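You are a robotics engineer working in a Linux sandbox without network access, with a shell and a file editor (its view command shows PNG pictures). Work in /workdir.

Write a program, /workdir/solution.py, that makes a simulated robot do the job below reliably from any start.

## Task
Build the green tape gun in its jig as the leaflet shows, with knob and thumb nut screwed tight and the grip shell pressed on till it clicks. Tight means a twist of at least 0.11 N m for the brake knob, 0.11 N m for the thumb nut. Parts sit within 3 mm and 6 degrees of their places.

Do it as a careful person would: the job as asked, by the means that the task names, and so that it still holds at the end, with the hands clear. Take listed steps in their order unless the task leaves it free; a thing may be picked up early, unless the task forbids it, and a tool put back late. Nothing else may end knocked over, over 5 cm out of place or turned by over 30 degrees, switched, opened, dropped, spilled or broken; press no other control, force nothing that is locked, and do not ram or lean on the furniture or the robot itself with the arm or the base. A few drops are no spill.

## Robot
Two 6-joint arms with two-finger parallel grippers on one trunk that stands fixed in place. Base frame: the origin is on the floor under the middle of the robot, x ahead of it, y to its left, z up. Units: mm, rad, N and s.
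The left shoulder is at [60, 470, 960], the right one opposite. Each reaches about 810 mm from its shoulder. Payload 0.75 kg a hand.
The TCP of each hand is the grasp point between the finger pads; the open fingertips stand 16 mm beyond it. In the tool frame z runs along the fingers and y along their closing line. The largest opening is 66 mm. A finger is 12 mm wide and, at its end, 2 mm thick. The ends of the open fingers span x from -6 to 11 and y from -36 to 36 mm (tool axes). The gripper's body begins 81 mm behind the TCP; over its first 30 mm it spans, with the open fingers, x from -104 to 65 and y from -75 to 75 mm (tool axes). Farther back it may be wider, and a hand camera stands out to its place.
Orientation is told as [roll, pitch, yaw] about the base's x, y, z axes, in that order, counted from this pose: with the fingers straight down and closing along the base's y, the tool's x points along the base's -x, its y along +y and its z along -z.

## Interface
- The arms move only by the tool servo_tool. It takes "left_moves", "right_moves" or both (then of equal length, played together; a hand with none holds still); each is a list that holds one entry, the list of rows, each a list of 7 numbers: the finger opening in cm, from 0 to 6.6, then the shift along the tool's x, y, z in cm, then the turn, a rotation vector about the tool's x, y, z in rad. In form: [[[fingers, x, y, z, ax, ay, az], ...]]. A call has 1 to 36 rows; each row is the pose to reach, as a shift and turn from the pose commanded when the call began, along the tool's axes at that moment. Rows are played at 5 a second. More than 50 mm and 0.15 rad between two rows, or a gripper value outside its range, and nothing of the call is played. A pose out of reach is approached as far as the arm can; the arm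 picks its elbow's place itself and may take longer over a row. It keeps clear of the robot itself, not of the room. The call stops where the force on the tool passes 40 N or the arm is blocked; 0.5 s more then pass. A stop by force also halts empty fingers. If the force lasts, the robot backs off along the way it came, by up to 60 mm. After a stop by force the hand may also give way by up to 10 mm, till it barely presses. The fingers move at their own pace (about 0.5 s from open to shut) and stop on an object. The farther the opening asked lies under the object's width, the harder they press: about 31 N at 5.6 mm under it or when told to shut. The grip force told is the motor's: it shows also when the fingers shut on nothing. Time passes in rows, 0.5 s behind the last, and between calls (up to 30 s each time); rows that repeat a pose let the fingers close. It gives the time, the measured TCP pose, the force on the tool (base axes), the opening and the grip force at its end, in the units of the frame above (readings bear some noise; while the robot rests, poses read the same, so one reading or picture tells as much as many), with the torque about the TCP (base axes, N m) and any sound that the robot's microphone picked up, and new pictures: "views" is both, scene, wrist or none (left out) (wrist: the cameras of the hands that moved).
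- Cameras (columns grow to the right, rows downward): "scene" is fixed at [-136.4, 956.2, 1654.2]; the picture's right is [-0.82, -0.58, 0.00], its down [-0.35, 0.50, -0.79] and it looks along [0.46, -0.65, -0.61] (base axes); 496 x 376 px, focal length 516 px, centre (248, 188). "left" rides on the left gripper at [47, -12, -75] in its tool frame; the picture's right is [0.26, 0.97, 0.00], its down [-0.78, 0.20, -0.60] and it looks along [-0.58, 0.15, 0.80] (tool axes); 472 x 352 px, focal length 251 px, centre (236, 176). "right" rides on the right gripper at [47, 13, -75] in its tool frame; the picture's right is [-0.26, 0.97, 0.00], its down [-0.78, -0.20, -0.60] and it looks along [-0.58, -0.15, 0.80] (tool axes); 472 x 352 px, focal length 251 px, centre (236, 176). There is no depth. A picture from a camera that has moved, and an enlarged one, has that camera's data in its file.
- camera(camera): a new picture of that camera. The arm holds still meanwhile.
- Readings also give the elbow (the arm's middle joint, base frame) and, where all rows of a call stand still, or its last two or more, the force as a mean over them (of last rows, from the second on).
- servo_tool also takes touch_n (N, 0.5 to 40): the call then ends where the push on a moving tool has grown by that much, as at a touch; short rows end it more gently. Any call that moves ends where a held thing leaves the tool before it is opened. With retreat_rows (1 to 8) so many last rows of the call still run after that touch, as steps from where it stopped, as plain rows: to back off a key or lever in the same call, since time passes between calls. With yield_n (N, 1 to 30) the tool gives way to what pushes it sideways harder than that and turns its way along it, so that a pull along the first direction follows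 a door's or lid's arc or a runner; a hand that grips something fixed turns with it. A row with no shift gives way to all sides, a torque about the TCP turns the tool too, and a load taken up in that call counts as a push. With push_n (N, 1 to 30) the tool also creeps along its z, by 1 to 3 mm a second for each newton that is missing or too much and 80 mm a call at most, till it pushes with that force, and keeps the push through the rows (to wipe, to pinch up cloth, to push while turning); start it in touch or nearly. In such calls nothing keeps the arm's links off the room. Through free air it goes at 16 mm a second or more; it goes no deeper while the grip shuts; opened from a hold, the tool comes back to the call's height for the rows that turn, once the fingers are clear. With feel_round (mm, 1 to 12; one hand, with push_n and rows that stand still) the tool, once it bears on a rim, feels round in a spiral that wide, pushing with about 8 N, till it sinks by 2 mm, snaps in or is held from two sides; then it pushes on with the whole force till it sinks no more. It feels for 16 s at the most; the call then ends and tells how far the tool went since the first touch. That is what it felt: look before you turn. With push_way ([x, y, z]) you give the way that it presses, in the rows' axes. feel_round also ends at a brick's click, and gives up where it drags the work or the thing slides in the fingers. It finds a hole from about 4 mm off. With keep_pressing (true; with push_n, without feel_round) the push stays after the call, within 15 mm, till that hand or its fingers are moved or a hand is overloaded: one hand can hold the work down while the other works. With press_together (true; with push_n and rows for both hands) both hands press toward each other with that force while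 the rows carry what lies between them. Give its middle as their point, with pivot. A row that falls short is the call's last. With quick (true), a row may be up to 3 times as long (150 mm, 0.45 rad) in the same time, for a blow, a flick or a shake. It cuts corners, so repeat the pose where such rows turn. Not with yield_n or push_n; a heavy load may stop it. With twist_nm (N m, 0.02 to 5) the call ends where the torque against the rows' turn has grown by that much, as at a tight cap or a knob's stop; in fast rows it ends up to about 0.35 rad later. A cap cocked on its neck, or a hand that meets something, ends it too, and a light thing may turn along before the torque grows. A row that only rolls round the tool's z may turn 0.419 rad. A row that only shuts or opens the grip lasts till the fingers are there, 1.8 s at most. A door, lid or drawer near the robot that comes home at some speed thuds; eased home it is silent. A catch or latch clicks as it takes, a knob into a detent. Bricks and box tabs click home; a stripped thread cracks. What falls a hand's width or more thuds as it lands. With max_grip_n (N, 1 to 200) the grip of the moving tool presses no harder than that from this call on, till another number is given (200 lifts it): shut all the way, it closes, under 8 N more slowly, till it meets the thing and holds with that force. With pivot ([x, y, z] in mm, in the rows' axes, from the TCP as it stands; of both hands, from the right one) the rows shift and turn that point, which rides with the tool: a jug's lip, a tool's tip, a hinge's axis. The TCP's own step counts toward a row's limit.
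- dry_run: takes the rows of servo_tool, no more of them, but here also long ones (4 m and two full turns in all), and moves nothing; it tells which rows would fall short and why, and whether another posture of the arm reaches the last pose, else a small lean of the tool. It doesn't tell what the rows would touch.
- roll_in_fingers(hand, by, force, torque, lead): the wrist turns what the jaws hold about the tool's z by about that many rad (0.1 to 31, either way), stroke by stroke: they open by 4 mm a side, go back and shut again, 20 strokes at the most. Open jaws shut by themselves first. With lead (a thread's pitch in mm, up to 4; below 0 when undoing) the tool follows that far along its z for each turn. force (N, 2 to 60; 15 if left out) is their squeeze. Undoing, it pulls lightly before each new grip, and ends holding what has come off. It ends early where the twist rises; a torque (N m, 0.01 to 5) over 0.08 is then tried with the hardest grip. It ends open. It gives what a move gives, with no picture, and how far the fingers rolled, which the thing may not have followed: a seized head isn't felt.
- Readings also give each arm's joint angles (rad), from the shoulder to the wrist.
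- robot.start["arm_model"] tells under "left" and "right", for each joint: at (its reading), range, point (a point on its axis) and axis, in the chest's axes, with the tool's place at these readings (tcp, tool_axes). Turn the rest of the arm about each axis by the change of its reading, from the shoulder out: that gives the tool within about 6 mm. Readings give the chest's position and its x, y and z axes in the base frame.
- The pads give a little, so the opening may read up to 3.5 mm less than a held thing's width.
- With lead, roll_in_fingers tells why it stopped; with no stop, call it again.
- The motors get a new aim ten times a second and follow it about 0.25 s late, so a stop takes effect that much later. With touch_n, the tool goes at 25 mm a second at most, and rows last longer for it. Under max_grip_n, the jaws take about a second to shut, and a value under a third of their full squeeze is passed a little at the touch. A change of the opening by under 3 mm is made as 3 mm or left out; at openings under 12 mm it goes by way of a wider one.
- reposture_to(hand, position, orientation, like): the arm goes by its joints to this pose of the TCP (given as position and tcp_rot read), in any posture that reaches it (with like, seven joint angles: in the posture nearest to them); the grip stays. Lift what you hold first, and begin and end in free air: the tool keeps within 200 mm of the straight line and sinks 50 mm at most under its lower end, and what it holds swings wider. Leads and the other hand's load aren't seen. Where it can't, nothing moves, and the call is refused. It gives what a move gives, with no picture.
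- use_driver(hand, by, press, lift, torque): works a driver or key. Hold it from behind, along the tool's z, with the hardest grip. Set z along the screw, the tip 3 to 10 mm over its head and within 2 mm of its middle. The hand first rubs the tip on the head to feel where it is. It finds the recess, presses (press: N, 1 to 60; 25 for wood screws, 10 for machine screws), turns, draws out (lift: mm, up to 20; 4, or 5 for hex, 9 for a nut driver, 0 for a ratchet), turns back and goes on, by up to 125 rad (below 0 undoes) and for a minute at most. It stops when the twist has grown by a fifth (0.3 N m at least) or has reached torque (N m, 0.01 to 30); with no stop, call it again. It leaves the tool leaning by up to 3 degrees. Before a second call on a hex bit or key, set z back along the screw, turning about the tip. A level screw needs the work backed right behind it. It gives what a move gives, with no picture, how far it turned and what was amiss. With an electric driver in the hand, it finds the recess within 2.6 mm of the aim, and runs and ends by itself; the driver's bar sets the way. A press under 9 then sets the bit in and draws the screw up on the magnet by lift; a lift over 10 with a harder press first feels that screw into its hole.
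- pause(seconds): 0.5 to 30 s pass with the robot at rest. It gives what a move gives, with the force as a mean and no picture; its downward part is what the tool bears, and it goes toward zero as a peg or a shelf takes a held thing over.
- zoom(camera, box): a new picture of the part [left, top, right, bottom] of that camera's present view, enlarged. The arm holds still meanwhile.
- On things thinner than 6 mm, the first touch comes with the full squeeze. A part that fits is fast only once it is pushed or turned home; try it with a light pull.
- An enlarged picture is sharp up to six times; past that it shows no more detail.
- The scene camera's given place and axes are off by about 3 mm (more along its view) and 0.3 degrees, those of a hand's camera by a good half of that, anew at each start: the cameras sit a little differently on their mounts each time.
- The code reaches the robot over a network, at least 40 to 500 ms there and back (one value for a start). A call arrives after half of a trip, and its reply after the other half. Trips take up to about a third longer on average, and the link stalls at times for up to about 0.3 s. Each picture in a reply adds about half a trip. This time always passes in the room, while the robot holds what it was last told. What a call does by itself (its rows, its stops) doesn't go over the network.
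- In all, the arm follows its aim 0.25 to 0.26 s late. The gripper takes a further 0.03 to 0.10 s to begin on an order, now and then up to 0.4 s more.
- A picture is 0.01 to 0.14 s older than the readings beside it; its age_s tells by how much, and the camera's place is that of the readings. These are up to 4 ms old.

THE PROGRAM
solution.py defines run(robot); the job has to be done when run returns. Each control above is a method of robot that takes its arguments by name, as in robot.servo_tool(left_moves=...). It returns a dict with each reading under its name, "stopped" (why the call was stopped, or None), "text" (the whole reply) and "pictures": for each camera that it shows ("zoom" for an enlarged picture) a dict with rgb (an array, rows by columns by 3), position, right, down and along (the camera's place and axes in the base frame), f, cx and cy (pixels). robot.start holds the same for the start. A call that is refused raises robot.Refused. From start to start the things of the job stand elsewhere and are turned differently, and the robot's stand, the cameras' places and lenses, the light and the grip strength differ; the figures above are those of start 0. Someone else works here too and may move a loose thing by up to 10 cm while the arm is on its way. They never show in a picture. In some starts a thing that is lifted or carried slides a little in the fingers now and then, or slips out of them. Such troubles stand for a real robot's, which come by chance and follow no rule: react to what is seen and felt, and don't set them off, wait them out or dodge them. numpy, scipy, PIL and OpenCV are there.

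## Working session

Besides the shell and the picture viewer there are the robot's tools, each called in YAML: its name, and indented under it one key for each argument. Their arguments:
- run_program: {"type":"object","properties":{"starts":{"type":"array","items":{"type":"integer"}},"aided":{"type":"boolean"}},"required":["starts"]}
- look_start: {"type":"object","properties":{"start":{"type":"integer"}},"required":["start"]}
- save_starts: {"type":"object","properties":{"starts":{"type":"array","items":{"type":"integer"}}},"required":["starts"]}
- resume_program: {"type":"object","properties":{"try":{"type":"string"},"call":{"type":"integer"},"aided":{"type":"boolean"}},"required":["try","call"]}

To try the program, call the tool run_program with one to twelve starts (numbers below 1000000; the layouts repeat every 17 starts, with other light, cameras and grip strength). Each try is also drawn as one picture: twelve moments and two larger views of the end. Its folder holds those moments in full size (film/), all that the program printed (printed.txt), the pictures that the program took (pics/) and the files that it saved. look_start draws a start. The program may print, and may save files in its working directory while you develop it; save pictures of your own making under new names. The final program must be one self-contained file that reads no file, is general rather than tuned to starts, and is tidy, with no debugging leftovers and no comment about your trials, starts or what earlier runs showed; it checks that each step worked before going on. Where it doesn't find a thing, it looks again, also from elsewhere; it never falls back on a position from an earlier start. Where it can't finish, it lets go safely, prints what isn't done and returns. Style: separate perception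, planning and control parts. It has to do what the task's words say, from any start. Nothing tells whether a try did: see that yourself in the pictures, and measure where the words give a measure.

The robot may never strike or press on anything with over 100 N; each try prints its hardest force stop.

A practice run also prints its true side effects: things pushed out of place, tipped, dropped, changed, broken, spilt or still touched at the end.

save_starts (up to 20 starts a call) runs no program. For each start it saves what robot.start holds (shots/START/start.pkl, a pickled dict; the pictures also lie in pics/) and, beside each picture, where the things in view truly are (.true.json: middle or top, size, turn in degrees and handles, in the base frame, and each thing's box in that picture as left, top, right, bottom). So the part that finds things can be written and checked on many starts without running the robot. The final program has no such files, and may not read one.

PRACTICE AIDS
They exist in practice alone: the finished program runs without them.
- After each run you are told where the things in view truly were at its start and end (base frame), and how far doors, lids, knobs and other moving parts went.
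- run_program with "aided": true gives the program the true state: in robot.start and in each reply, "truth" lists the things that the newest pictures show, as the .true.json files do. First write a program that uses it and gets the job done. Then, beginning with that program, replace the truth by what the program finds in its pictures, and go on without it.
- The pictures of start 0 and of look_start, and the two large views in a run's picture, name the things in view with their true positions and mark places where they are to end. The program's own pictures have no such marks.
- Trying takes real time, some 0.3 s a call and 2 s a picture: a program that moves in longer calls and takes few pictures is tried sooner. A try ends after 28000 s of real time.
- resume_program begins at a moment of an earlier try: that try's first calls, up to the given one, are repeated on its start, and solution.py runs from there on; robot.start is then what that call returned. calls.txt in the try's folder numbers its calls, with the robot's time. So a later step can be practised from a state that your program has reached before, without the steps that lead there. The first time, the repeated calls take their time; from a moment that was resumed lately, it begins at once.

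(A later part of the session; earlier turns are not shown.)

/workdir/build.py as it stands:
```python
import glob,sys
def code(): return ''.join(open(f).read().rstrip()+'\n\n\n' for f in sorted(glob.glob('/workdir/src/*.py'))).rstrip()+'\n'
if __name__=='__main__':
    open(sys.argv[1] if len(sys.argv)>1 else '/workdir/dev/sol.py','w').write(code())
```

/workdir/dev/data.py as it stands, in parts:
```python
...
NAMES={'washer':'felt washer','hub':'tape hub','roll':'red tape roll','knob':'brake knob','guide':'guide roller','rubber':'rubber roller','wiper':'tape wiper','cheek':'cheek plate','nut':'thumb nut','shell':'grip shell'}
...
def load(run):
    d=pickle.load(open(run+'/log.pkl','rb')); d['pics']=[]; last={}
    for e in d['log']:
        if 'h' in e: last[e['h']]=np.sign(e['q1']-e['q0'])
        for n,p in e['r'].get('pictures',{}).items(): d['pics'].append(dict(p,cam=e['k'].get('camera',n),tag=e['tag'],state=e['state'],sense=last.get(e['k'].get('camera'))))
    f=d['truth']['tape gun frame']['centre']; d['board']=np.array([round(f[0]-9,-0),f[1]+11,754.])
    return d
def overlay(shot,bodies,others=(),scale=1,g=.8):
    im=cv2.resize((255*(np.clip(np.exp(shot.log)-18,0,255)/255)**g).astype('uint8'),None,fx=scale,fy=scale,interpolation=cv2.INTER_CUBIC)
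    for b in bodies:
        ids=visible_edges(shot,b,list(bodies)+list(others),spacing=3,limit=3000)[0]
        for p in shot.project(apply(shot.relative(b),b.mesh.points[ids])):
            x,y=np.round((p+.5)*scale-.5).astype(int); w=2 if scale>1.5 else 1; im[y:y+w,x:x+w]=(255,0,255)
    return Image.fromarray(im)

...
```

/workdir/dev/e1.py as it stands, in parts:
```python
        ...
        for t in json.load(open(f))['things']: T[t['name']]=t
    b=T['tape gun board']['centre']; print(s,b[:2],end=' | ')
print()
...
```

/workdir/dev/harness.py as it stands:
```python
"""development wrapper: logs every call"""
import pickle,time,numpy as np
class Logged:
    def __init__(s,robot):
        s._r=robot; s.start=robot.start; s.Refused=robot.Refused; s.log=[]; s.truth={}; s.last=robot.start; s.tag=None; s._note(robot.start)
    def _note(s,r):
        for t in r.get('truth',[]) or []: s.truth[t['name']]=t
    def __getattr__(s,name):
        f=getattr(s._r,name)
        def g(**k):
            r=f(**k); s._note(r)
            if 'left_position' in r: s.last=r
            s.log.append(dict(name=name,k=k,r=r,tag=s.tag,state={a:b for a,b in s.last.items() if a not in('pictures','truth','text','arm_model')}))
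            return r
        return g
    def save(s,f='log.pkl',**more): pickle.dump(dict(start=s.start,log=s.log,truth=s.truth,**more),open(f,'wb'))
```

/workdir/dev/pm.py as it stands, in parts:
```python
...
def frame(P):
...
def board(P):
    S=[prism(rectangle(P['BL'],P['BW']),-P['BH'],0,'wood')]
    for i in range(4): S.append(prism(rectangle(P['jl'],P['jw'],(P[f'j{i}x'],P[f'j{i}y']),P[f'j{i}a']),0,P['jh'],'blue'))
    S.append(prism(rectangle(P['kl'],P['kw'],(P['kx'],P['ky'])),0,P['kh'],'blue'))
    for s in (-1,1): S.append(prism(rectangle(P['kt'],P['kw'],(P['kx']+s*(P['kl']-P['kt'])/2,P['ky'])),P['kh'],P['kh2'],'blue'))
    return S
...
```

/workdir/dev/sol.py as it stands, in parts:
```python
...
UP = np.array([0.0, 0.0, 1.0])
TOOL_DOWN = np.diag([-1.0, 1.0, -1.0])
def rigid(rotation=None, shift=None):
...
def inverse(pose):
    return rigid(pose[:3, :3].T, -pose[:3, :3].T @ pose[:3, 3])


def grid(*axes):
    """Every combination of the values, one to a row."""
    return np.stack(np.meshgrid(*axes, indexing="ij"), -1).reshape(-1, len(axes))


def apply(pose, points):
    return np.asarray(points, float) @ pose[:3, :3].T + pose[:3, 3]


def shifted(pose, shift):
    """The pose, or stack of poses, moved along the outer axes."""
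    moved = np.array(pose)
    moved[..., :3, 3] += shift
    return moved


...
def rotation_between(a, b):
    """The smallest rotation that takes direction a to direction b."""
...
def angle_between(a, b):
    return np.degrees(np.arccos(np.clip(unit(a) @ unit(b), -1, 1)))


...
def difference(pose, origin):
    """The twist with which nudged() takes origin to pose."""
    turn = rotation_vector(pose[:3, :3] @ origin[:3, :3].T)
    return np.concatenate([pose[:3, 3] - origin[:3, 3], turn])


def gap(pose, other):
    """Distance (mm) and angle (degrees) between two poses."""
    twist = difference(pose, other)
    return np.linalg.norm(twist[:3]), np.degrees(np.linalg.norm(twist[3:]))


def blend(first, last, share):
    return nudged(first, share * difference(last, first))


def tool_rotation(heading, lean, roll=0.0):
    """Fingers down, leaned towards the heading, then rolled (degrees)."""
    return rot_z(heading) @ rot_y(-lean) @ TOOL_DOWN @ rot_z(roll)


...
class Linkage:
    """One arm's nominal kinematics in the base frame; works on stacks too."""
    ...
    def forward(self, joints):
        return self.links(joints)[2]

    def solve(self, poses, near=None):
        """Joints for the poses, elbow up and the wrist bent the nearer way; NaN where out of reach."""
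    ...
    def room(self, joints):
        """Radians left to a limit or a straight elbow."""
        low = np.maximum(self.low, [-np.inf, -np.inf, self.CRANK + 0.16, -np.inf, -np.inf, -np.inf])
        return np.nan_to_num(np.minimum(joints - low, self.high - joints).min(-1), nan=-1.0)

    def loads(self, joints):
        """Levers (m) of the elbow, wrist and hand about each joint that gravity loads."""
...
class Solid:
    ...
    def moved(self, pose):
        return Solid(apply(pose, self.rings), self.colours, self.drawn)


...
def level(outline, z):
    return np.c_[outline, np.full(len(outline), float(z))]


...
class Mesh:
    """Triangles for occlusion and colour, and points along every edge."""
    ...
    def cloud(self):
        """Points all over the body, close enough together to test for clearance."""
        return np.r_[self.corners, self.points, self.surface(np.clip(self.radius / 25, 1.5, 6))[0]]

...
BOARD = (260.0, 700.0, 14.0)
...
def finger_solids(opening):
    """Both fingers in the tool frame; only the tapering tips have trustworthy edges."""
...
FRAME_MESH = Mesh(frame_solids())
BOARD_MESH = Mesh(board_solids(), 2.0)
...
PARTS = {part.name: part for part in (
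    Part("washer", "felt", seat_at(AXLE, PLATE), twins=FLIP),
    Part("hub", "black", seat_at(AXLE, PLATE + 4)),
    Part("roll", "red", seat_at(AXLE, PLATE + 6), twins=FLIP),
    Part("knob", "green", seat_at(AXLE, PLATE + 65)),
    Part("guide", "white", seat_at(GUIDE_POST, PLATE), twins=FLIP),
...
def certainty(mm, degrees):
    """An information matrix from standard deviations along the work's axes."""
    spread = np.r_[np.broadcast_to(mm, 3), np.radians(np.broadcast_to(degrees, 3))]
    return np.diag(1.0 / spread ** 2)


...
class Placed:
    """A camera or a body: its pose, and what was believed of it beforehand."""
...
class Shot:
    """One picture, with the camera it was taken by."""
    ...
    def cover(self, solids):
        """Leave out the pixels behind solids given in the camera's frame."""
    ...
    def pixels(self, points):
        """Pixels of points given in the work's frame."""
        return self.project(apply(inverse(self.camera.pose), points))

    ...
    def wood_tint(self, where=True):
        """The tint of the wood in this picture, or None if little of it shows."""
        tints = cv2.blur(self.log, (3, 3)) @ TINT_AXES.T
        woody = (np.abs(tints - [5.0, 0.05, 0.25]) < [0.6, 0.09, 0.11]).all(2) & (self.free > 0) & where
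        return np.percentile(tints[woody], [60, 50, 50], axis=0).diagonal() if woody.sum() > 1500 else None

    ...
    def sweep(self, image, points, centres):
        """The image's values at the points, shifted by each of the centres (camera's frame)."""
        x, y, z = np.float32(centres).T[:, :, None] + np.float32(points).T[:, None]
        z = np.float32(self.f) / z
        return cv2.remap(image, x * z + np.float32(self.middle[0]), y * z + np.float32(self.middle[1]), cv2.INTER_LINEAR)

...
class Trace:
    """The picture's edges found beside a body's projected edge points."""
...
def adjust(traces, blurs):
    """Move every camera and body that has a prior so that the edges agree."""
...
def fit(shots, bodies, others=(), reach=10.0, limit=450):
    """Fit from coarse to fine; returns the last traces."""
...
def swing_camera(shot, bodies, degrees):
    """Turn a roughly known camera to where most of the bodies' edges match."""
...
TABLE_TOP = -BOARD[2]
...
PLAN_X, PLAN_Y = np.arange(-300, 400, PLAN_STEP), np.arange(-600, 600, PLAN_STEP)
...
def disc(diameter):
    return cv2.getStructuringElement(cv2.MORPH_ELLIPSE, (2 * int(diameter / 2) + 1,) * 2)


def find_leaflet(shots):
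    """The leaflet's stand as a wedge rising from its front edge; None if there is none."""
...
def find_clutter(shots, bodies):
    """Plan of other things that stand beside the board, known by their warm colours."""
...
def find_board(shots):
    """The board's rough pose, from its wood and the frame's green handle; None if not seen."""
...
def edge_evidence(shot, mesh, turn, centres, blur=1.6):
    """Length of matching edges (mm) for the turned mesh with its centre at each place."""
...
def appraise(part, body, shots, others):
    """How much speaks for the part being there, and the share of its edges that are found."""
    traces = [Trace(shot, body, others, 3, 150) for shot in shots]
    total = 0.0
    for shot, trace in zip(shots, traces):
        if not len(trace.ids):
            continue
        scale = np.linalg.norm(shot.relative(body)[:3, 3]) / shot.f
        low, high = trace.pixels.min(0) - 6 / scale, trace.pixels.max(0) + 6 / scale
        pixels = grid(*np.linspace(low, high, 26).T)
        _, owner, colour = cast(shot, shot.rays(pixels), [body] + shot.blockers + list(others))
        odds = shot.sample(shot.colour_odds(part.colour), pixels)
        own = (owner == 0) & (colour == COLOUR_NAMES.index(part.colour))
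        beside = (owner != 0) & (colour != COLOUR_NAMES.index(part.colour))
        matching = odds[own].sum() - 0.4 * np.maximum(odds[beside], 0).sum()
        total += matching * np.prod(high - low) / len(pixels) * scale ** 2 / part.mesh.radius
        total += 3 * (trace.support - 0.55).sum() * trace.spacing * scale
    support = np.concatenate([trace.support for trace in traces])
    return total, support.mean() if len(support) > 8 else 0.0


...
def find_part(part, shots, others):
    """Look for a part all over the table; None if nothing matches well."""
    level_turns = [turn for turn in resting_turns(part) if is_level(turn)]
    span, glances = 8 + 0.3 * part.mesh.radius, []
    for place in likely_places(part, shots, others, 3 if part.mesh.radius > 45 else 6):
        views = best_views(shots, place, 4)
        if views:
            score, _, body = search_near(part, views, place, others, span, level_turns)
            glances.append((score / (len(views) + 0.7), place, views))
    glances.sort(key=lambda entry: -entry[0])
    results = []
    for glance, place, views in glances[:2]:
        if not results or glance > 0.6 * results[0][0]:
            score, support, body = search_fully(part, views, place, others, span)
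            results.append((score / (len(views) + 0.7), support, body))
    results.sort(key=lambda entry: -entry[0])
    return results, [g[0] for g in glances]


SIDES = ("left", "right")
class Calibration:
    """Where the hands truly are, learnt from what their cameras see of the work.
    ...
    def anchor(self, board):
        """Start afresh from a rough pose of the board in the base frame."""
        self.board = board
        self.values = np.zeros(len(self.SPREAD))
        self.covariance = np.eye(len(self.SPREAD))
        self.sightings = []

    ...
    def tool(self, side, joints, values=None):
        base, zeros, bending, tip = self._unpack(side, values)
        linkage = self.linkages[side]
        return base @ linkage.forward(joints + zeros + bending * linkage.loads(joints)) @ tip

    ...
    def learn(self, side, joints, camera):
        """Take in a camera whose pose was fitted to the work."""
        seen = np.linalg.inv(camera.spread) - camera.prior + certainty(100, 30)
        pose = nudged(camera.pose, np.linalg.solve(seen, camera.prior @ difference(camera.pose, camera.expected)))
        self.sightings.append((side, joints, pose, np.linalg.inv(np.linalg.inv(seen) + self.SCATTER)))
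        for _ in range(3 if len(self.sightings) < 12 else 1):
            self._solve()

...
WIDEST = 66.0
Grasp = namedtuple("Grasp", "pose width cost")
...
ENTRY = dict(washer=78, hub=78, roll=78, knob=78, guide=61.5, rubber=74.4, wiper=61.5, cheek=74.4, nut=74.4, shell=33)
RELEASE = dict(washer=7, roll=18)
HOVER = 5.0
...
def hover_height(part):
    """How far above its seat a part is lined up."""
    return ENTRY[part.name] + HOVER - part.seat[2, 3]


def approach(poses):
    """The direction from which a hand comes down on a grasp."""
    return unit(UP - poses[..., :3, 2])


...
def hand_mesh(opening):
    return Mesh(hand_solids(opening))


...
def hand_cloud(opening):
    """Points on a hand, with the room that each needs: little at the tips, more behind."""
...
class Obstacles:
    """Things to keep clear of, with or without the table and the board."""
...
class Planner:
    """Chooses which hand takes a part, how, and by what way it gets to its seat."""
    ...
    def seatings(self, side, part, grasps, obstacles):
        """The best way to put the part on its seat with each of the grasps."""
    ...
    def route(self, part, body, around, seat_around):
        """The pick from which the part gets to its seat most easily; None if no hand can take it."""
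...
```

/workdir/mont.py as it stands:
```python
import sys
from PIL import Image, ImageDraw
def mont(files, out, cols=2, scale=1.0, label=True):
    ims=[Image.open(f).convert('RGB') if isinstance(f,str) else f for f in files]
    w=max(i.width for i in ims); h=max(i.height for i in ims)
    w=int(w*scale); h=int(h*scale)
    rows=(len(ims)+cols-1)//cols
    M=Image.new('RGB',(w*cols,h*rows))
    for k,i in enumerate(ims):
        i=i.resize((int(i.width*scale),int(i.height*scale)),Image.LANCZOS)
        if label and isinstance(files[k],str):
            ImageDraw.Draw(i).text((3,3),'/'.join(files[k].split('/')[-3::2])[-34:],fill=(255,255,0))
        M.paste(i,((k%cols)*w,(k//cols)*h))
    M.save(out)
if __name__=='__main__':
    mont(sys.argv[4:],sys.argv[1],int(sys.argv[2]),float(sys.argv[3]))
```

```bash
cd /workdir && python3 - <<'E'
p='src/30_fit.py'; s=open(p).read()
s=s.replace("z = np.float32(self.f) / z\n","z = np.float32(self.f) / np.maximum(z, 1)\n")
s+='''

def support_of(traces):
    """The share of the traced edge points that found an edge; zero if there are hardly any."""
    support = np.concatenate([trace.support for trace in traces])
    return support.mean() if len(support) > 8 else 0.0
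'''
open(p,'w').write(s)
p='src/35_search.py'; s=open(p).read()
s=s.replace('''    support = np.concatenate([trace.support for trace in traces])
    return total, support.mean() if len(support) > 8 else 0.0''','''    return total, support_of(traces)''')
s=s.replace('''    results.sort(key=lambda entry: -entry[0])
    return results, [g[0] for g in glances]
''','''    _, support, body = max(results, key=lambda entry: entry[0], default=(0, 0, None))
    return body if support > 0.5 else None


def fit_mount(mount, views):
    """Fit a camera's place on its hand to the fingers in (picture, opening) pairs."""
    pairs = [(Shot(picture, mount), Placed(np.eye(4), None, Mesh(finger_solids(opening)))) for picture, opening in views]
    shifts = grid(*[np.arange(-6, 6.1, 1.0)] * 3)
    scores = sum(edge_evidence(shot, body.mesh, np.eye(3), body.mesh.centre - shifts) for shot, body in pairs)
    mount.pose = shifted(mount.pose, shifts[scores.argmax()])
    for reach in (5, 3):
        adjust([Trace(shot, body, [], reach) for shot, body in pairs], np.geomspace(reach / 2, 0.8, 5))
''')
open(p,'w').write(s)
E
cat > src/45_scene.py <<'E'
class Scene:
    """What is known to be where on the table."""

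    def __init__(self):
        self.fixed = [Placed(np.eye(4), None, BOARD_MESH, "board"), Placed(np.eye(4), None, FRAME_MESH, "frame")]
        self.bodies = {body.name: body for body in self.fixed}
        self.clutter = np.zeros((0, 3))

    def put(self, part, pose):
        self.bodies[part.name] = Placed(pose, None, part.mesh, part.name)

    def others(self, name=None):
        return [body for body in self.bodies.values() if body.name != name]

    def clouds(self, without=None):
        """Points on everything that stands above the table and the board."""
        clouds = [apply(body.pose, body.mesh.cloud) for body in self.others(without) if body.name != "board"]
        return clouds + [BOARD_MESH.cloud[BOARD_MESH.cloud[:, 2] > 1], self.clutter]

    def note_surroundings(self, shots):
        """Find the leaflet, which the search for parts has to leave out."""
        leaflet = find_leaflet(shots)
        if leaflet is not None:
            self.bodies[leaflet.name] = leaflet

    def note_clutter(self, shots):
        """Put walls round the unknown things that stand beside the board."""
        plan = find_clutter(shots, self.others())
        plan[np.ix_(np.abs(PLAN_X) < BOARD[0] / 2 + 25, np.abs(PLAN_Y) < BOARD[1] / 2 + 25)] = 0
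        plan[PLAN_X < 0] = 0
        rows, columns = np.nonzero(plan - cv2.erode(plan, disc(3)))
        outline = np.c_[PLAN_X[rows], PLAN_Y[columns]]
        self.clutter = np.concatenate([level(outline, z) for z in np.arange(TABLE_TOP, 80, 6)])


class Eyes:
    """Takes pictures with the hands' cameras and works out where they were taken from."""

    def __init__(self, robot, calibration, scene):
        self.robot, self.calibration, self.scene = robot, calibration, scene
        self.woods = {side: np.array([5.0, 0.05, 0.25]) for side in SIDES}

    def picture(self, side):
        return self.robot.camera(camera=side)["pictures"][side]

    def enlarged(self, side, shot, focus, radius):
        """A zoom on the ball round the focus, or None if it fills the picture anyway."""
        size = np.array([shot.width, shot.height])
        half = size / size[1] * max(shot.f * radius / np.linalg.norm(focus - shot.camera.pose[:3, 3]), size[1] / 10)
        if half[1] > 0.38 * size[1]:
            return None
        centre = np.clip(shot.pixels(focus), half, size - half)
        box = np.round(np.r_[centre - half, centre + half]).astype(int).tolist()
        return self.robot.zoom(camera=side, box=box)["pictures"]["zoom"]

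    def shot(self, side, picture, camera, width):
        shot = Shot(picture, camera)
        shot.cover([solid.moved(inverse(self.calibration.mounts[side].pose)) for solid in finger_solids(width)])
        shot.wood = self.woods[side]
        return shot

    def register(self, side, joints, shots):
        """Fit the shots' common camera to the board and the frame; True if they showed well."""
        camera = shots[0].camera
        doubt = np.degrees(np.sqrt(np.trace(np.linalg.inv(camera.prior)[3:, 3:])))
        if doubt > 1:
            swing_camera(shots[0], self.scene.fixed, min(7, 2.5 * doubt))
        traces = fit(shots[:1], self.scene.fixed, self.scene.others(), 8)
        if len(shots) > 1:
            traces = fit(shots, self.scene.fixed, self.scene.others(), 4)
        if support_of(traces) < 0.5 or sum(len(trace.ids) for trace in traces) < 40:
            camera.pose = camera.expected
            return False
        self.calibration.learn(side, joints, camera)
        return True

    def look(self, arm, focus=None, radius=None, blockers=()):
        """Shots from where the arm is, enlarged round the focus too; tells the arm where it truly is."""
        side = arm.side
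        camera = self.calibration.camera(side, arm.joints)
        shots = [self.shot(side, self.picture(side), camera, arm.width)]
        zoom = None if focus is None else self.enlarged(side, shots[0], focus, radius)
        if zoom is not None:
            shots.append(self.shot(side, zoom, camera, arm.width))
        for shot in shots:
            shot.blockers = list(blockers)
        self.register(side, arm.joints, shots)
        arm.seen_at(camera.pose @ inverse(self.calibration.mounts[side].pose))
        camera.prior = None
        for shot in shots:
            shot.blockers = [body for body in blockers if body.name not in PARTS]
        return shots
E
cat > src/60_control.py <<'E'
# ======================================================================
# Control: soft arms, moved so that their readings arrive where they should
# ======================================================================


def eased(steps):
    """Shares of a move for about so many full steps, starting and ending gently."""
    speeds = np.r_[0.4, np.ones(max(int(np.ceil(steps - 1.0)), 1)), 0.45, 0.15]
    return np.cumsum(speeds) / speeds.sum()


class Arm:
    """One arm and its gripper.  Poses are true ones, in the work frame."""

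    SAG = np.array([0, 32, 32, 0, 0, 0]) / 1000
    FRICTION = np.array([1.7, 15, 8.5, 3, 3.5, 4]) / 1000

    def __init__(self, robot, side, calibration):
        self.robot, self.side, self.calibration = robot, side, calibration
        self.linkage = calibration.linkages[side]
        self.note(robot.start)
        self.aim = self.goal = self.joints
        self.sense, self.trim = np.zeros((2, 6))
        self.unsure = True
        self.error = np.eye(4)
        self.opening = WIDEST
        self.part = self.held = None

    def note(self, reply):
        turn = Rotation.from_euler("xyz", reply[self.side + "_tcp_rot"]).as_matrix() @ TOOL_DOWN
        rough = np.array(reply[self.side + "_joint angles"])[Linkage.MOVING]
        joints = self.linkage.solve(rigid(turn, reply[self.side + "_position"]), rough)
        self.joints = joints if np.abs(joints - rough).max() < 0.03 else rough
        self.width = reply[self.side + "_grip_width"]
        self.force = np.array(reply[self.side + "_contact_force"])
        self.torque = np.array(reply[self.side + "_wrist_torque"])
        self.reply = reply

    def pose_at(self, joints):
        return self.calibration.tool(self.side, joints) @ self.error

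    @property
    def pose(self):
        return self.pose_at(self.joints)

    def seen_at(self, pose):
        self.error = inverse(self.calibration.tool(self.side, self.joints)) @ pose

    def readings_for(self, poses, near=None):
        return self.calibration.joints(self.side, poses @ inverse(self.error), near)

    def jump(self, joints):
        """Go by the robot's own joint move, which also tells exactly what the arm aims at."""
        pose = self.linkage.forward(joints)
        self.note(self.robot.reposture_to(
            hand=self.side, position=pose[:3, 3].tolist(), like=np.insert(joints, 2, 0).tolist(),
            orientation=Rotation.from_matrix(pose[:3, :3] @ TOOL_DOWN).as_euler("xyz").tolist()))
        self.aim, self.goal, self.unsure = joints, self.joints, False
        self.sense, self.trim = np.zeros((2, 6))

    def play(self, aims, **options):
        """Send the aims as rows; returns why the robot stopped early, if it did."""
        aims = np.array(aims)
        while len(aims):
            moves = inverse(self.linkage.forward(self.aim)) @ self.linkage.forward(aims[:36])
            turns = Rotation.from_matrix(moves[:, :3, :3]).as_rotvec()
            count = np.r_[np.linalg.norm(turns, axis=1) > 2.6, True].argmax()
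            rows = np.c_[np.full(len(moves), self.opening), moves[:, :3, 3]] / 10
            self.note(self.robot.servo_tool(**{self.side + "_moves": [np.c_[rows, turns][:count].tolist()]}, **options))
            if self.reply["stopped"]:
                self.aim = self.goal = self.joints
                self.trim = self.SAG * self.linkage.loads(self.joints) - self.FRICTION * self.sense
                self.unsure = True
                return self.reply["stopped"]
            self.aim, aims = aims[count - 1], aims[count:]
        return None

    def follow(self, path, fade=False, **options):
        """Lead the readings along the path, allowing for gravity and friction."""
        aims = []
        for joints, share in zip(path, np.linspace(1, 0, len(path) + 1)[1:]):
            self.sense = np.clip(self.sense + (joints - self.goal) / 0.003, -1, 1)
            self.goal = joints
            aims.append(joints - self.SAG * self.linkage.loads(joints) + self.FRICTION * self.sense
                        + self.trim * (share if fade else 1))
        self.trim = self.trim * (not fade)
        return self.play(aims, **options)

    def sweep(self, stops, speed=30.0):
        """Move by the joints through the stops, at most speed mm to a row."""
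        fine = np.concatenate([np.linspace(a, b, 12) for a, b in zip(stops, stops[1:])])
        poses = self.linkage.forward(fine)
        steps = [max(mm, 6 * degrees, 300 * np.abs(turn).max()) / speed + 1e-6
                 for (mm, degrees), turn in zip(map(gap, poses, poses[1:]), np.diff(fine, axis=0))]
        along = np.r_[0, np.cumsum(steps)]
        return self.follow(np.array([np.interp(eased(along[-1]) * along[-1], along, angles) for angles in fine.T]).T, True)

    def glide(self, pose, speed=10.0, **options):
        """Move along the straight line to the pose, as far as it is within reach."""
        first = self.pose_at(self.goal)
        mm, degrees = gap(first, pose)
        path = [self.goal]
        for share in eased(max(mm, 4 * degrees) / speed):
            joints = self.readings_for(blend(first, pose, share), path[-1])
            if self.linkage.room(joints) < -0.05:
                break
            path.append(joints)
        return self.follow(path[1:], **options) if len(path) > 1 else "out of reach"

    def miss(self, pose):
        return difference(pose, self.pose)

    def settle(self, pose, way, tolerance):
        """Come to the pose from the given way, and again with a corrected aim until it is met."""
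        self.glide(pose)
        for _ in range(4):
            miss = self.miss(pose)[:3]
            if np.linalg.norm(miss - 0.6 * (miss @ way) * way) < tolerance:
                break
            joints = self.goal
            self.trim = self.trim + 0.6 * difference_in_joints(self, joints)
            out = np.nan_to_num(self.readings_for(shifted(pose, 14 * way), joints) - joints)
            back = np.where(out < 0, -1, 1) * np.clip(np.abs(out), [0.007, 0.016, 0.016, 0.014, 0.014, 0.014], 0.05)
            self.follow([joints + back * share for share in (0.6, 1, 1, 0.65, 0.3, 0.08, 0)])

    def grip(self, opening, force=200, rows=1):
        """Open or shut the fingers where the hand is."""
        self.opening = float(np.clip(opening, 0, WIDEST))
        self.play([self.aim] * rows, max_grip_n=force)


def difference_in_joints(arm, joints):
    return np.clip(joints - arm.joints, -0.03, 0.03)
E
cat > src/80_job.py <<'E'
# ======================================================================
# The job
# ======================================================================

# Base-frame views for the left arm (x, y, z, heading, lean); the right arm mirrors them.
PARK = (330, 430, 1020, 0, 0)
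SURVEY = [(330, 430, 990, -70, 5), (500, 430, 1010, -70, 5), (410, 320, 1050, -10, -20),
          (480, 220, 980, 50, 0), (340, 130, 1000, -30, -10), (440, 170, 1010, -55, 0)]
SEARCH_ORDER = ("roll", "hub", "shell", "cheek", "wiper", "rubber", "knob", "washer", "nut", "guide")
SQUEEZE = dict(washer=8, hub=25, roll=30, knob=15, guide=15, rubber=15, wiper=20, cheek=25, nut=15, shell=28)


class Setback(Exception):
    """A step did not work out; the part has to be looked for and tried again."""


class Job:
    def __init__(self, robot):
        self.robot = robot
        self.calibration = Calibration(robot.start)
        self.scene = Scene()
        self.eyes = Eyes(robot, self.calibration, self.scene)
        self.planner = Planner(self.calibration)
        self.arms = {side: Arm(robot, side, self.calibration) for side in SIDES}

    # ---- getting about

    def other(self, arm):
        return self.arms[SIDES[1 - SIDES.index(arm.side)]]

    @staticmethod
    def posture(arm, view):
        x, y, z, heading, lean = view
        sign = 1 if arm.side == "left" else -1
        return arm.linkage.solve(rigid(tool_rotation(sign * heading, lean), [x, sign * y, z]))

    def travel(self, arm, joints):
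        """Move to the joints by a way that is clear of the things and of the other hand."""
        if arm.unsure:
            arm.jump(arm.aim)
        points, margins = hand_cloud(int(arm.width if arm.part else max(arm.width, arm.opening)))
        if arm.part:
            load = apply(arm.held, arm.part.mesh.cloud[::12])
            points, margins = np.r_[points, load], np.r_[margins, np.full(len(load), 6.0)]
        other = self.other(arm)
        around = Obstacles(self.scene.clouds() + [apply(other.pose, hand_mesh(int(other.width)).cloud)])
        arm.sweep(self.planner.way(arm.side, arm.goal, joints, (points, margins), around), 22 if arm.part else 32)

    def park(self, arm):
        joints = self.posture(arm, PARK)
        if np.abs(joints - arm.goal).max() > 0.1:
            self.travel(arm, joints)

    # ---- finding things

    def survey(self):
        """Look the table over, and learn where the board, the cameras and the hands truly are."""
        views = []
        for arm in self.arms.values():
            arm.jump(self.posture(arm, PARK))
        for arm in self.arms.values():
            for view in SURVEY:
                arm.sweep([arm.goal, self.posture(arm, view)], 36)
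                views.append((arm.side, self.eyes.picture(arm.side), arm.joints, arm.width))
            arm.sweep([arm.goal, self.posture(arm, PARK)], 36)
        for side in SIDES:
            own = [(picture, width) for hand, picture, _, width in views if hand == side]
            fit_mount(self.calibration.mounts[side], own)
            tints = [self.eyes.shot(side, picture, None, width).wood_tint() for picture, width in own]
            self.eyes.woods[side] = np.median([tint for tint in tints if tint is not None], axis=0)
        shots = [self.eyes.shot(side, picture, self.calibration.camera(side, joints), width)
                 for side, picture, joints, width in views]
        self.calibration.anchor(self.calibration.board @ find_board(shots))
        for _ in range(2):
            done = [sighting[1] for sighting in self.calibration.sightings]
            for shot, (side, _, joints, _) in zip(shots[::-1], views[::-1]):
                if not any(joints is other for other in done):
                    shot.camera = self.calibration.camera(side, joints)
                    self.eyes.register(side, joints, [shot])
        for shot in shots:
            shot.camera.prior = None
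        self.scene.note_surroundings(shots)
        return shots

    def find_parts(self, shots):
        for name in SEARCH_ORDER:
            body = find_part(PARTS[name], shots, self.scene.others(name))
            if body is not None:
                self.scene.put(PARTS[name], body.pose)
        self.scene.note_clutter(shots)

    def refit(self, part, pose, shots, spread):
        """The part's pose in close shots, and the share of its edges that were found."""
        body = Placed(pose, spread, part.mesh, part.name)
        others = self.scene.others(part.name)
        fit(shots[:1], [body], others, 14)
        return body.pose, support_of(fit(shots, [body], others, 5))

    def see_held(self, arm, focus=None):
        """Measure how the part lies in the hand."""
        part = arm.part
        body = Placed(arm.pose @ arm.held, None, part.mesh, part.name)
        centre = apply(body.pose, part.mesh.centre)
        focus = centre if focus is None else (centre + focus) / 2
        shots = self.eyes.look(arm, focus, part.mesh.radius + np.linalg.norm(focus - centre) + 6, [body])
        pose, support = self.refit(part, arm.pose @ arm.held, shots, certainty(2.5, 6))
        arm.held = inverse(arm.pose) @ pose
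        self.trace("held", part, shots, pose, support)

    def trace(self, *what):
        pass

    # ---- handling

    def pick(self, part, option):
        arm = self.arms[option.side]
        self.park(self.other(arm))
        pose = self.scene.bodies[part.name].pose
        hold = inverse(pose) @ option.pose
        way = approach(option.pose)
        arm.opening = option.opening
        self.travel(arm, arm.readings_for(shifted(option.pose, 40 * way)))
        shots = self.eyes.look(arm, apply(pose, part.mesh.centre), part.mesh.radius + 10)
        pose, support = self.refit(part, pose, shots, certainty(2.5, 3))
        self.trace("lying", part, shots, pose, support)
        self.scene.put(part, pose)
        target = pose @ hold
        arm.settle(shifted(target, 14 * way), way, 1.5)
        arm.glide(target, 6)
        self.trace("at grasp", part, arm.miss(target))
        arm.grip(0, SQUEEZE[part.name], 7)
        arm.part, arm.held = part, inverse(arm.pose) @ pose
        del self.scene.bodies[part.name]
        arm.glide(shifted(arm.pose_at(arm.goal), UP * 45), 8)
        self.see_held(arm)

    def line_up(self, arm, height):
        """Hold the part exactly over its seat, at the height."""
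        part = arm.part
        for _ in range(4):
            self.see_held(arm, part.seat[:3, 3] * [1, 1, 0] + UP * ENTRY[part.name])
            pose = arm.pose @ arm.held
            seat = nearest_equivalent(part, part.seat, pose)
            target = shifted(seat, UP * height) @ inverse(arm.held)
            miss = mouth_of(part, shifted(seat, UP * height)) - mouth_of(part, pose)
            self.trace("line up", part, miss, gap(seat, pose)[1])
            if np.linalg.norm(miss[:2]) < 0.8 and gap(seat, pose)[1] < 1.5:
                break
            arm.settle(target, UP, 0.7)
        return seat

    def seat(self, arm, option):
        part = arm.part
        height = hover_height(part)
        self.park(self.other(arm))
        self.travel(arm, arm.readings_for(shifted(option.pose, UP * (height + 18 - RELEASE.get(part.name, 0)))))
        arm.glide(shifted(option.pose, UP * (height - RELEASE.get(part.name, 0))), 6)
        seat = self.line_up(arm, height)
        top = shifted(seat, UP * height) @ inverse(arm.held)
        for depth in (HOVER + 4, HOVER + 10, height - RELEASE.get(part.name, 0)):
            target = shifted(top, -UP * min(depth, height - RELEASE.get(part.name, 0)))
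            stopped = arm.glide(target, 4, touch_n=8)
            self.trace("down", part, depth, arm.miss(target), arm.force, stopped)
            if stopped:
                break

    def let_go(self, arm):
        part = arm.part
        arm.grip(arm.width + 11, rows=3)
        arm.part = None
        self.scene.put(part, part.seat)
        arm.glide(shifted(arm.pose_at(arm.goal), 45 * approach(arm.pose)), 8)

    def check(self, arm, part):
        arm.grip(WIDEST)
        shots = self.eyes.look(arm, apply(part.seat, part.mesh.centre), part.mesh.radius + 10)
        pose, support = self.refit(part, part.seat, shots, certainty(3, 5))
        self.trace("seated", part, shots, pose, support)


def nearest_equivalent(part, pose, present):
    """Of the poses equivalent to the first, the one turned least from the present one."""
    turns = [pose @ twin for twin in part.twins]
    if part.round:
        turns = [rigid(rotation_between(present[:3, 2], turn[:3, 2]) @ present[:3, :3], turn[:3, 3]) for turn in turns]
    return min(turns, key=lambda turn: gap(turn, present)[1])


def mouth_of(part, pose):
    """The middle of the face that points down."""
    return apply(pose, UP * (0 if pose[2, 2] > 0 else part.height))
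E
cat > dev/drive.py <<'E'
import sys,os,time,pickle
sys.path.insert(0,'/workdir/dev')
from data import *
from harness import Logged
import sol
np.set_printoptions(precision=1,suppress=True,linewidth=220)
class Dev(Job):
    count=0
    def truth(s,part):
        t=s.robot.truth.get(NAMES[part.name]); b=s.robot.truth.get('tape gun board')
        return None if t is None or b is None else (np.array(t['centre'])-[*b['centre'][:2],754],t['tilt'],t['yaw'])
    def trace(s,what,part,*a):
        head=f"[{len(s.robot.log)} {s.robot.last['clock']:.0f}s] {what} {part.name if part else ''}"
        if a and isinstance(a[0],list) and isinstance(a[0][0],Shot):
            shots,pose,support=a[:3]; Dev.count+=1; b=Placed(pose,None,part.mesh,part.name)
            for i,sh in enumerate(shots): overlay(sh,[b]+s.scene.fixed,s.scene.others(part.name),g=.7).save(f'v{Dev.count:03d}{"ab"[i%2]}_{what}_{part.name}.jpg',quality=88)
            arm=[x for x in s.arms.values() if x.part is part]
            print(head,f'v{Dev.count} sup {support:.2f} at',apply(pose,part.mesh.centre),f'tilt {angle_between(pose[:3,2],UP):.1f}','truth',s.truth(part),'cam',np.round(gap(shots[0].camera.pose,shots[0].camera.expected),1),
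                  *( ['in hand',apply(arm[0].held,part.mesh.centre),arm[0].held[:3,2].round(2).tolist(),'w',arm[0].width] if arm else []),*a[3:],flush=True)
        else:
            print(head,*[(x*[1,1,1,57.3,57.3,57.3] if isinstance(x,np.ndarray) and x.shape==(6,) else round(x,2) if isinstance(x,float) else x[:90] if isinstance(x,str) else x) for x in a],flush=True)
    def checkpoint(s,name):
        r=s.robot; objs=[s,s.eyes,*s.arms.values()]
        for o in objs: o.robot=None
        for a in s.arms.values(): a.reply={k:v for k,v in a.reply.items() if k!='pictures'}
        pickle.dump((s,r.truth,len(r.log),Dev.count),open(f'cp_{name}.pkl','wb'))
        for o in objs: o.robot=r
        print('checkpoint',name,'call',len(r.log),f'cpu {time.process_time():.0f}',flush=True)
def resume(robot,path):
    s,truth,n,Dev.count=pickle.load(open(path,'rb')); r=Logged(robot); r.truth={**truth,**r.truth}; r.log=[None]*n
    if 'clock' not in r.last: r.last=s.arms['left'].reply
    for o in [s,s.eyes,*s.arms.values()]: o.robot=r
    for a in s.arms.values():
        if a.part: a.part=PARTS[a.part.name]
    return s
def labelled(job,layout):
    Lb=pickle.load(open('/workdir/dev/labels.pkl','rb')); run=[r for r in Lb if int(r.split('start')[1])%17==layout][0]
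    for n in PARTS: job.scene.put(PARTS[n],Lb[run][n])
E
python3 build.py; cat > solution.py <<'E'
import sys; sys.path.insert(0,'/workdir/dev')
from drive import *
def run(robot):
    job=Dev(Logged(robot)); shots=job.survey(); print('board',inverse(job.calibration.base)[:3,3],len(job.calibration.sightings),time.process_time())
    mont([overlay(s,job.scene.fixed) for s in shots],'survey.jpg',4,.7)
    job.find_parts(shots)
    for n,p in PARTS.items(): print(n,apply(job.scene.bodies[n].pose,p.mesh.centre) if n in job.scene.bodies else None,job.truth(p))
    job.checkpoint('survey')
    for n in ('washer','hub','roll'):
        part=PARTS[n]; c,o=job.planner.route(part,job.scene.bodies[n],Obstacles(job.scene.clouds()),Obstacles(job.scene.clouds(n)))
        job.pick(part,o); arm=job.arms[o.side]
        s=job.planner.seatings(arm.side,part,[Grasp(inverse(arm.held),arm.width,0)],Obstacles(job.scene.clouds()))[0]; print('seat cost',s.cost)
        job.seat(arm,s); job.let_go(arm); job.check(arm,part); job.checkpoint(n)
E
```

```text
(no output)
```

run_program:
  starts: [2]
  aided: true

```text
start 2: the program ran to its end; ended at 205 s after 88 calls; force stops 0; side effects: none; picture: runs/011_start2/film.png
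truly, at the start (base frame, mm): felt washer middle [430.0, 175.0, 765.0], turned -90.0 degrees; tape hub middle [337.0, 214.0, 778.0], turned 95.0 degrees; red tape roll middle [587.0, 321.0, 778.0], turned 81.0 degrees; rubber roller middle [487.0, -164.0, 780.0], turned -117.0 degrees; guide roller middle [442.0, -192.0, 780.0], turned -17.0 degrees; tape wiper middle [533.0, -386.0, 745.0], turned -5.0 degrees; cheek plate middle [530.0, -255.0, 765.0], turned -90.0 degrees; brake knob middle [590.0, 225.0, 762.0], turned -121.0 degrees; thumb nut middle [399.0, 14.0, 760.0], turned 11.0 degrees; grip shell middle [600.0, -255.0, 761.0], turned -90.0 degrees; tape gun board middle [505.0, 0.0, 757.0], turned -90.0 degrees; tape gun frame middle [514.0, -11.0, 793.0], turned -90.0 degrees
truly, at the end (base frame, mm): tape hub middle [550.0, 76.0, 791.0], turned -146.0 degrees; red tape roll middle [551.0, 76.0, 788.0], turned 79.0 degrees; rubber roller middle [487.0, -164.0, 780.0], turned -117.0 degrees; guide roller middle [442.0, -192.0, 780.0], turned -17.0 degrees; tape wiper middle [533.0, -386.0, 745.0], turned -5.0 degrees; cheek plate middle [530.0, -255.0, 765.0], turned -90.0 degrees; brake knob middle [590.0, 225.0, 762.0], turned -121.0 degrees; thumb nut middle [399.0, 14.0, 760.0], turned 11.0 degrees; grip shell middle [600.0, -255.0, 761.0], turned -90.0 degrees; tape gun frame middle [514.0, -11.0, 793.0], turned -90.0 degrees; tape gun board middle [505.0, 0.0, 757.0], turned -90.0 degrees; tape gun leaflet middle [768.0, -9.0, 873.0], turned -87.0 degrees; orange gun brake knob middle [721.0, -464.0, 823.0], turned to 0.0 degrees (shut 0.0, open 180.0)
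truly, parts that move: orange gun brake knob turns from 0 (shut) to 180 (open) degrees: 0 at the start, 0 to 0 on the way, 0 at the end; orange gun hub turns from 0 (shut) to 360 (open) degrees: -0 at the start, -0 to -0 on the way, -0 at the end; orange gun tape guide turns from 0 (shut) to 38 (open) degrees: -0.2 at the start, -0.2 to -0.2 on the way, -0.2 at the end; orange gun roller turns from 0 (shut) to 360 (open) degrees: -0 at the start, -0 to -0 on the way, -0 at the end; first clear tape length turns from 0 (shut) to 140 (open) degrees: -0 at the start, -0 to -0 on the way, -0 at the end
up 0.69 at [45.9 75.3 84.9] tilt 0.6 truth (array([44., 76., 86.]), 0, -32.0) cam [0.7 0.2] in hand [ 1.8 -0.   9.9] [-0.35, 0.03, -0.94] w 33.5
[44 113s] line up washer [-0.3  0.2  0.1] 0.63
[45 116s] down washer 9.0 [-0.3  0.1 -0.5  0.1 -0.1  0.1] [-5.3  4.   1.1] None
[46 118s] down washer 15.0 [-0.7 -0.2 -0.5  0.1  0.1  0. ] [ 0.3 -0.4  1.3] None
[47 122s] down washer 73.0 [-0.1  0.3 -0.9  0.1  0.1  0.3] [-0.8  0.5  3.4] None
[52 128s] seated washer v5 sup 0.78 at [45.5 75.7  5.1] tilt 0.6 truth (array([44., 76.,  5.]), 0, -32.0) cam [1.2 0.2]
checkpoint washer call 52 cpu 41
[55 137s] lying hub v6 sup 0.76 at [-167.9  215.5   25.1] tilt 10.4 truth (array([-168.,  214.,   24.]), 11, 95.0) cam [0.7 0.2]
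[57 142s] at grasp hub [ 0.1 -0.2  2.2 -0.2 -0.3 -0.2]
[60 147s] held hub v7 sup 0.69 at [-167.   215.1   74.3] tilt 10.8 truth (array([-167.,  214.,   73.]), 11, 95.0) cam [0.2 0.1] in hand [11.3  0.1 28.5] [-0.34, -0.01, -0.94] w 21.1
seat cost 1.0169883985236599
[63 158s] held hub v8 sup 0.71 at [ 45.4  75.9 112.6] tilt 0.7 truth (array([ 45.,  76., 113.]), 0, -146.0) cam [0.6 0. ] in hand [11.5  0.1 28.8] [-0.35, -0.0, -0.94] w 21.1
[63 158s] line up hub [ 0.4 -0.7  0.9] 0.66
[64 161s] down hub 9.0 [-0.2 -0.3  1.4 -0.4 -0.2  0.1] [ 0.7 -1.1  1.9] None
[65 162s] down hub 15.0 [-0.2  0.   0.5 -0.3 -0.1  0.1] [ 1.6 -0.9  1. ] None
[66 167s] down hub 76.0 [ 0.1  0.1 -0.1  0.1  0.   0.1] [-1.8  0.2  2.8] None
[71 172s] seated hub v9 sup 0.73 at [45.3 75.7 37.3] tilt 0.2 truth (array([45., 76., 37.]), 0, -146.0) cam [0.7 0.2]
checkpoint hub call 71 cpu 44
[73 179s] lying roll v10 sup 0.82 at [ 82.2 321.   24.4] tilt 1.1 truth (array([ 82., 321.,  24.]), 0, 81.0) cam [0. 0.]
[76 185s] at grasp roll [-0.2  0.9 -0.1 -0.1  0.3  0.3]
[79 190s] held roll v11 sup 0.79 at [ 82.6 321.   67.4] tilt 0.4 truth (array([ 82., 321.,  68.]), 0, 82.0) cam [0. 0.] in hand [  5.7 -44.5  24.9] [-0.18, 0.01, -0.98] w 12.3
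seat cost 1.0765478571649627
[82 197s] held roll v12 sup 0.78 at [ 44.4  75.4 101.4] tilt 1.3 truth (array([ 44.,  75., 101.]), 1, 79.0) cam [0.5 0.2] in hand [  6.  -44.7  27.1] [-0.15, 0.01, -0.99] w 12.3
[82 197s] line up roll [ 0.7 -0.2  5.6] 1.34
[83 199s] down roll 9.0 [ 2.5  0.9 -1.2 -0.5  0.5  0.1] [-5.4  3.7 -2.6] stopped in row 3 (left hand): the force on the tool changed by as much as was asked; the c
[88 204s] seated roll v13 sup 0.84 at [46.3 75.7 33.7] tilt 0.4 truth (array([46., 76., 34.]), 0, 79.0) cam [0.9 0.1]
checkpoint roll call 88 cpu 47
```

```bash
cd /workdir && head -24 runs/011_start2/printed.txt | cut -c1-220; cd runs/011_start2 && python3 ../../mont.py ../../tmp/m.png 4 0.8 v00[1-4]*.jpg v008*.jpg v012*.jpg v013*.jpg survey.jpg; ls v*
```

```text
board [509.7   0.8 748.6] 12 4.291506962
washer [-74.9 175.7  11.9] (array([-75., 175.,  11.]), 0, -90.0)
hub [-168.   213.9   24.8] (array([-168.,  214.,   24.]), 11, 95.0)
roll [ 82.8 321.7  23.7] (array([ 82., 321.,  24.]), 0, 81.0)
knob [ 85.1 226.2   5.7] (array([ 85., 225.,   8.]), 0, -121.0)
guide [ -62.7 -191.7   25.5] (array([ -63., -192.,   26.]), 0, -17.0)
rubber [ -17.7 -164.2   25.7] (array([ -18., -164.,   26.]), 0, -117.0)
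wiper [  27.2 -387.    -9.9] (array([  28., -386.,   -9.]), 90, -5.0)
cheek [  25.9 -254.8    9.4] (array([  25., -255.,   11.]), 0, -90.0)
nut [-107.    14.     6.8] (array([-106.,   14.,    6.]), 0, 11.0)
shell [  96.3 -255.2    5.5] (array([  95., -255.,    7.]), 0, -90.0)
checkpoint survey call 28 cpu 37
[31 91s] lying washer v1 sup 0.76 at [-75.  176.2  10.7] tilt 1.4 truth (array([-75., 175.,  11.]), 0, -90.0) cam [2.8 0.6]
[33 95s] at grasp washer [ 0.2 -1.   1.1 -0.2  0.2  0.2]
[37 102s] held washer v2 sup 0.70 at [-74.  176.   59.7] tilt 0.6 truth (array([-74., 175.,  60.]), 1, -90.0) cam [0.7 0.2] in hand [2.2 0.1 9.3] [-0.37, 0.01, -0.93] w 33.5
seat cost 1.6723133326420538
[41 110s] held washer v3 sup 0.69 at [44.7 73.2 85.2] tilt 1.0 truth (array([43., 74., 86.]), 0, -32.0) cam [1.2 0.2] in hand [ 1.9 -0.1  9.5] [-0.35, 0.02, -0.94] w 33.5
[41 110s] line up washer [ 0.9  2.3 -0.2] 1.0
[44 113s] held washer v4 sup 0.69 at [45.9 75.3 84.9] tilt 0.6 truth (array([44., 76., 86.]), 0, -32.0) cam [0.7 0.2] in hand [ 1.8 -0.   9.9] [-0.35, 0.03, -0.94] w 33.5
[44 113s] line up washer [-0.3  0.2  0.1] 0.63
[45 116s] down washer 9.0 [-0.3  0.1 -0.5  0.1 -0.1  0.1] [-5.3  4.   1.1] None
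[46 118s] down washer 15.0 [-0.7 -0.2 -0.5  0.1  0.1  0. ] [ 0.3 -0.4  1.3] None
[47 122s] down washer 73.0 [-0.1  0.3 -0.9  0.1  0.1  0.3] [-0.8  0.5  3.4] None
[52 128s] seated washer v5 sup 0.78 at [45.5 75.7  5.1] tilt 0.6 truth (array([44., 76.,  5.]), 0, -32.0) cam [1.2 0.2]
v001a_lying_washer.jpg
v001b_lying_washer.jpg
v002a_held_washer.jpg
v002b_held_washer.jpg
v003a_held_washer.jpg
v003b_held_washer.jpg
v004a_held_washer.jpg
v004b_held_washer.jpg
v005a_seated_washer.jpg
v005b_seated_washer.jpg
v006a_lying_hub.jpg
v006b_lying_hub.jpg
v007a_held_hub.jpg
v008a_held_hub.jpg
v009a_seated_hub.jpg
v009b_seated_hub.jpg
v010a_lying_roll.jpg
v011a_held_roll.jpg
v012a_held_roll.jpg
v013a_seated_roll.jpg
v013b_seated_roll.jpg
```

View /workdir/runs/011_start2/survey.jpg

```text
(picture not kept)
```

```bash
cd /workdir/runs/011_start2 && python3 ../../mont.py ../../tmp/m.png 3 1.0 v001b* v004a* v004b* v005b* v008a* v012a*
```

```text
(no output)
```

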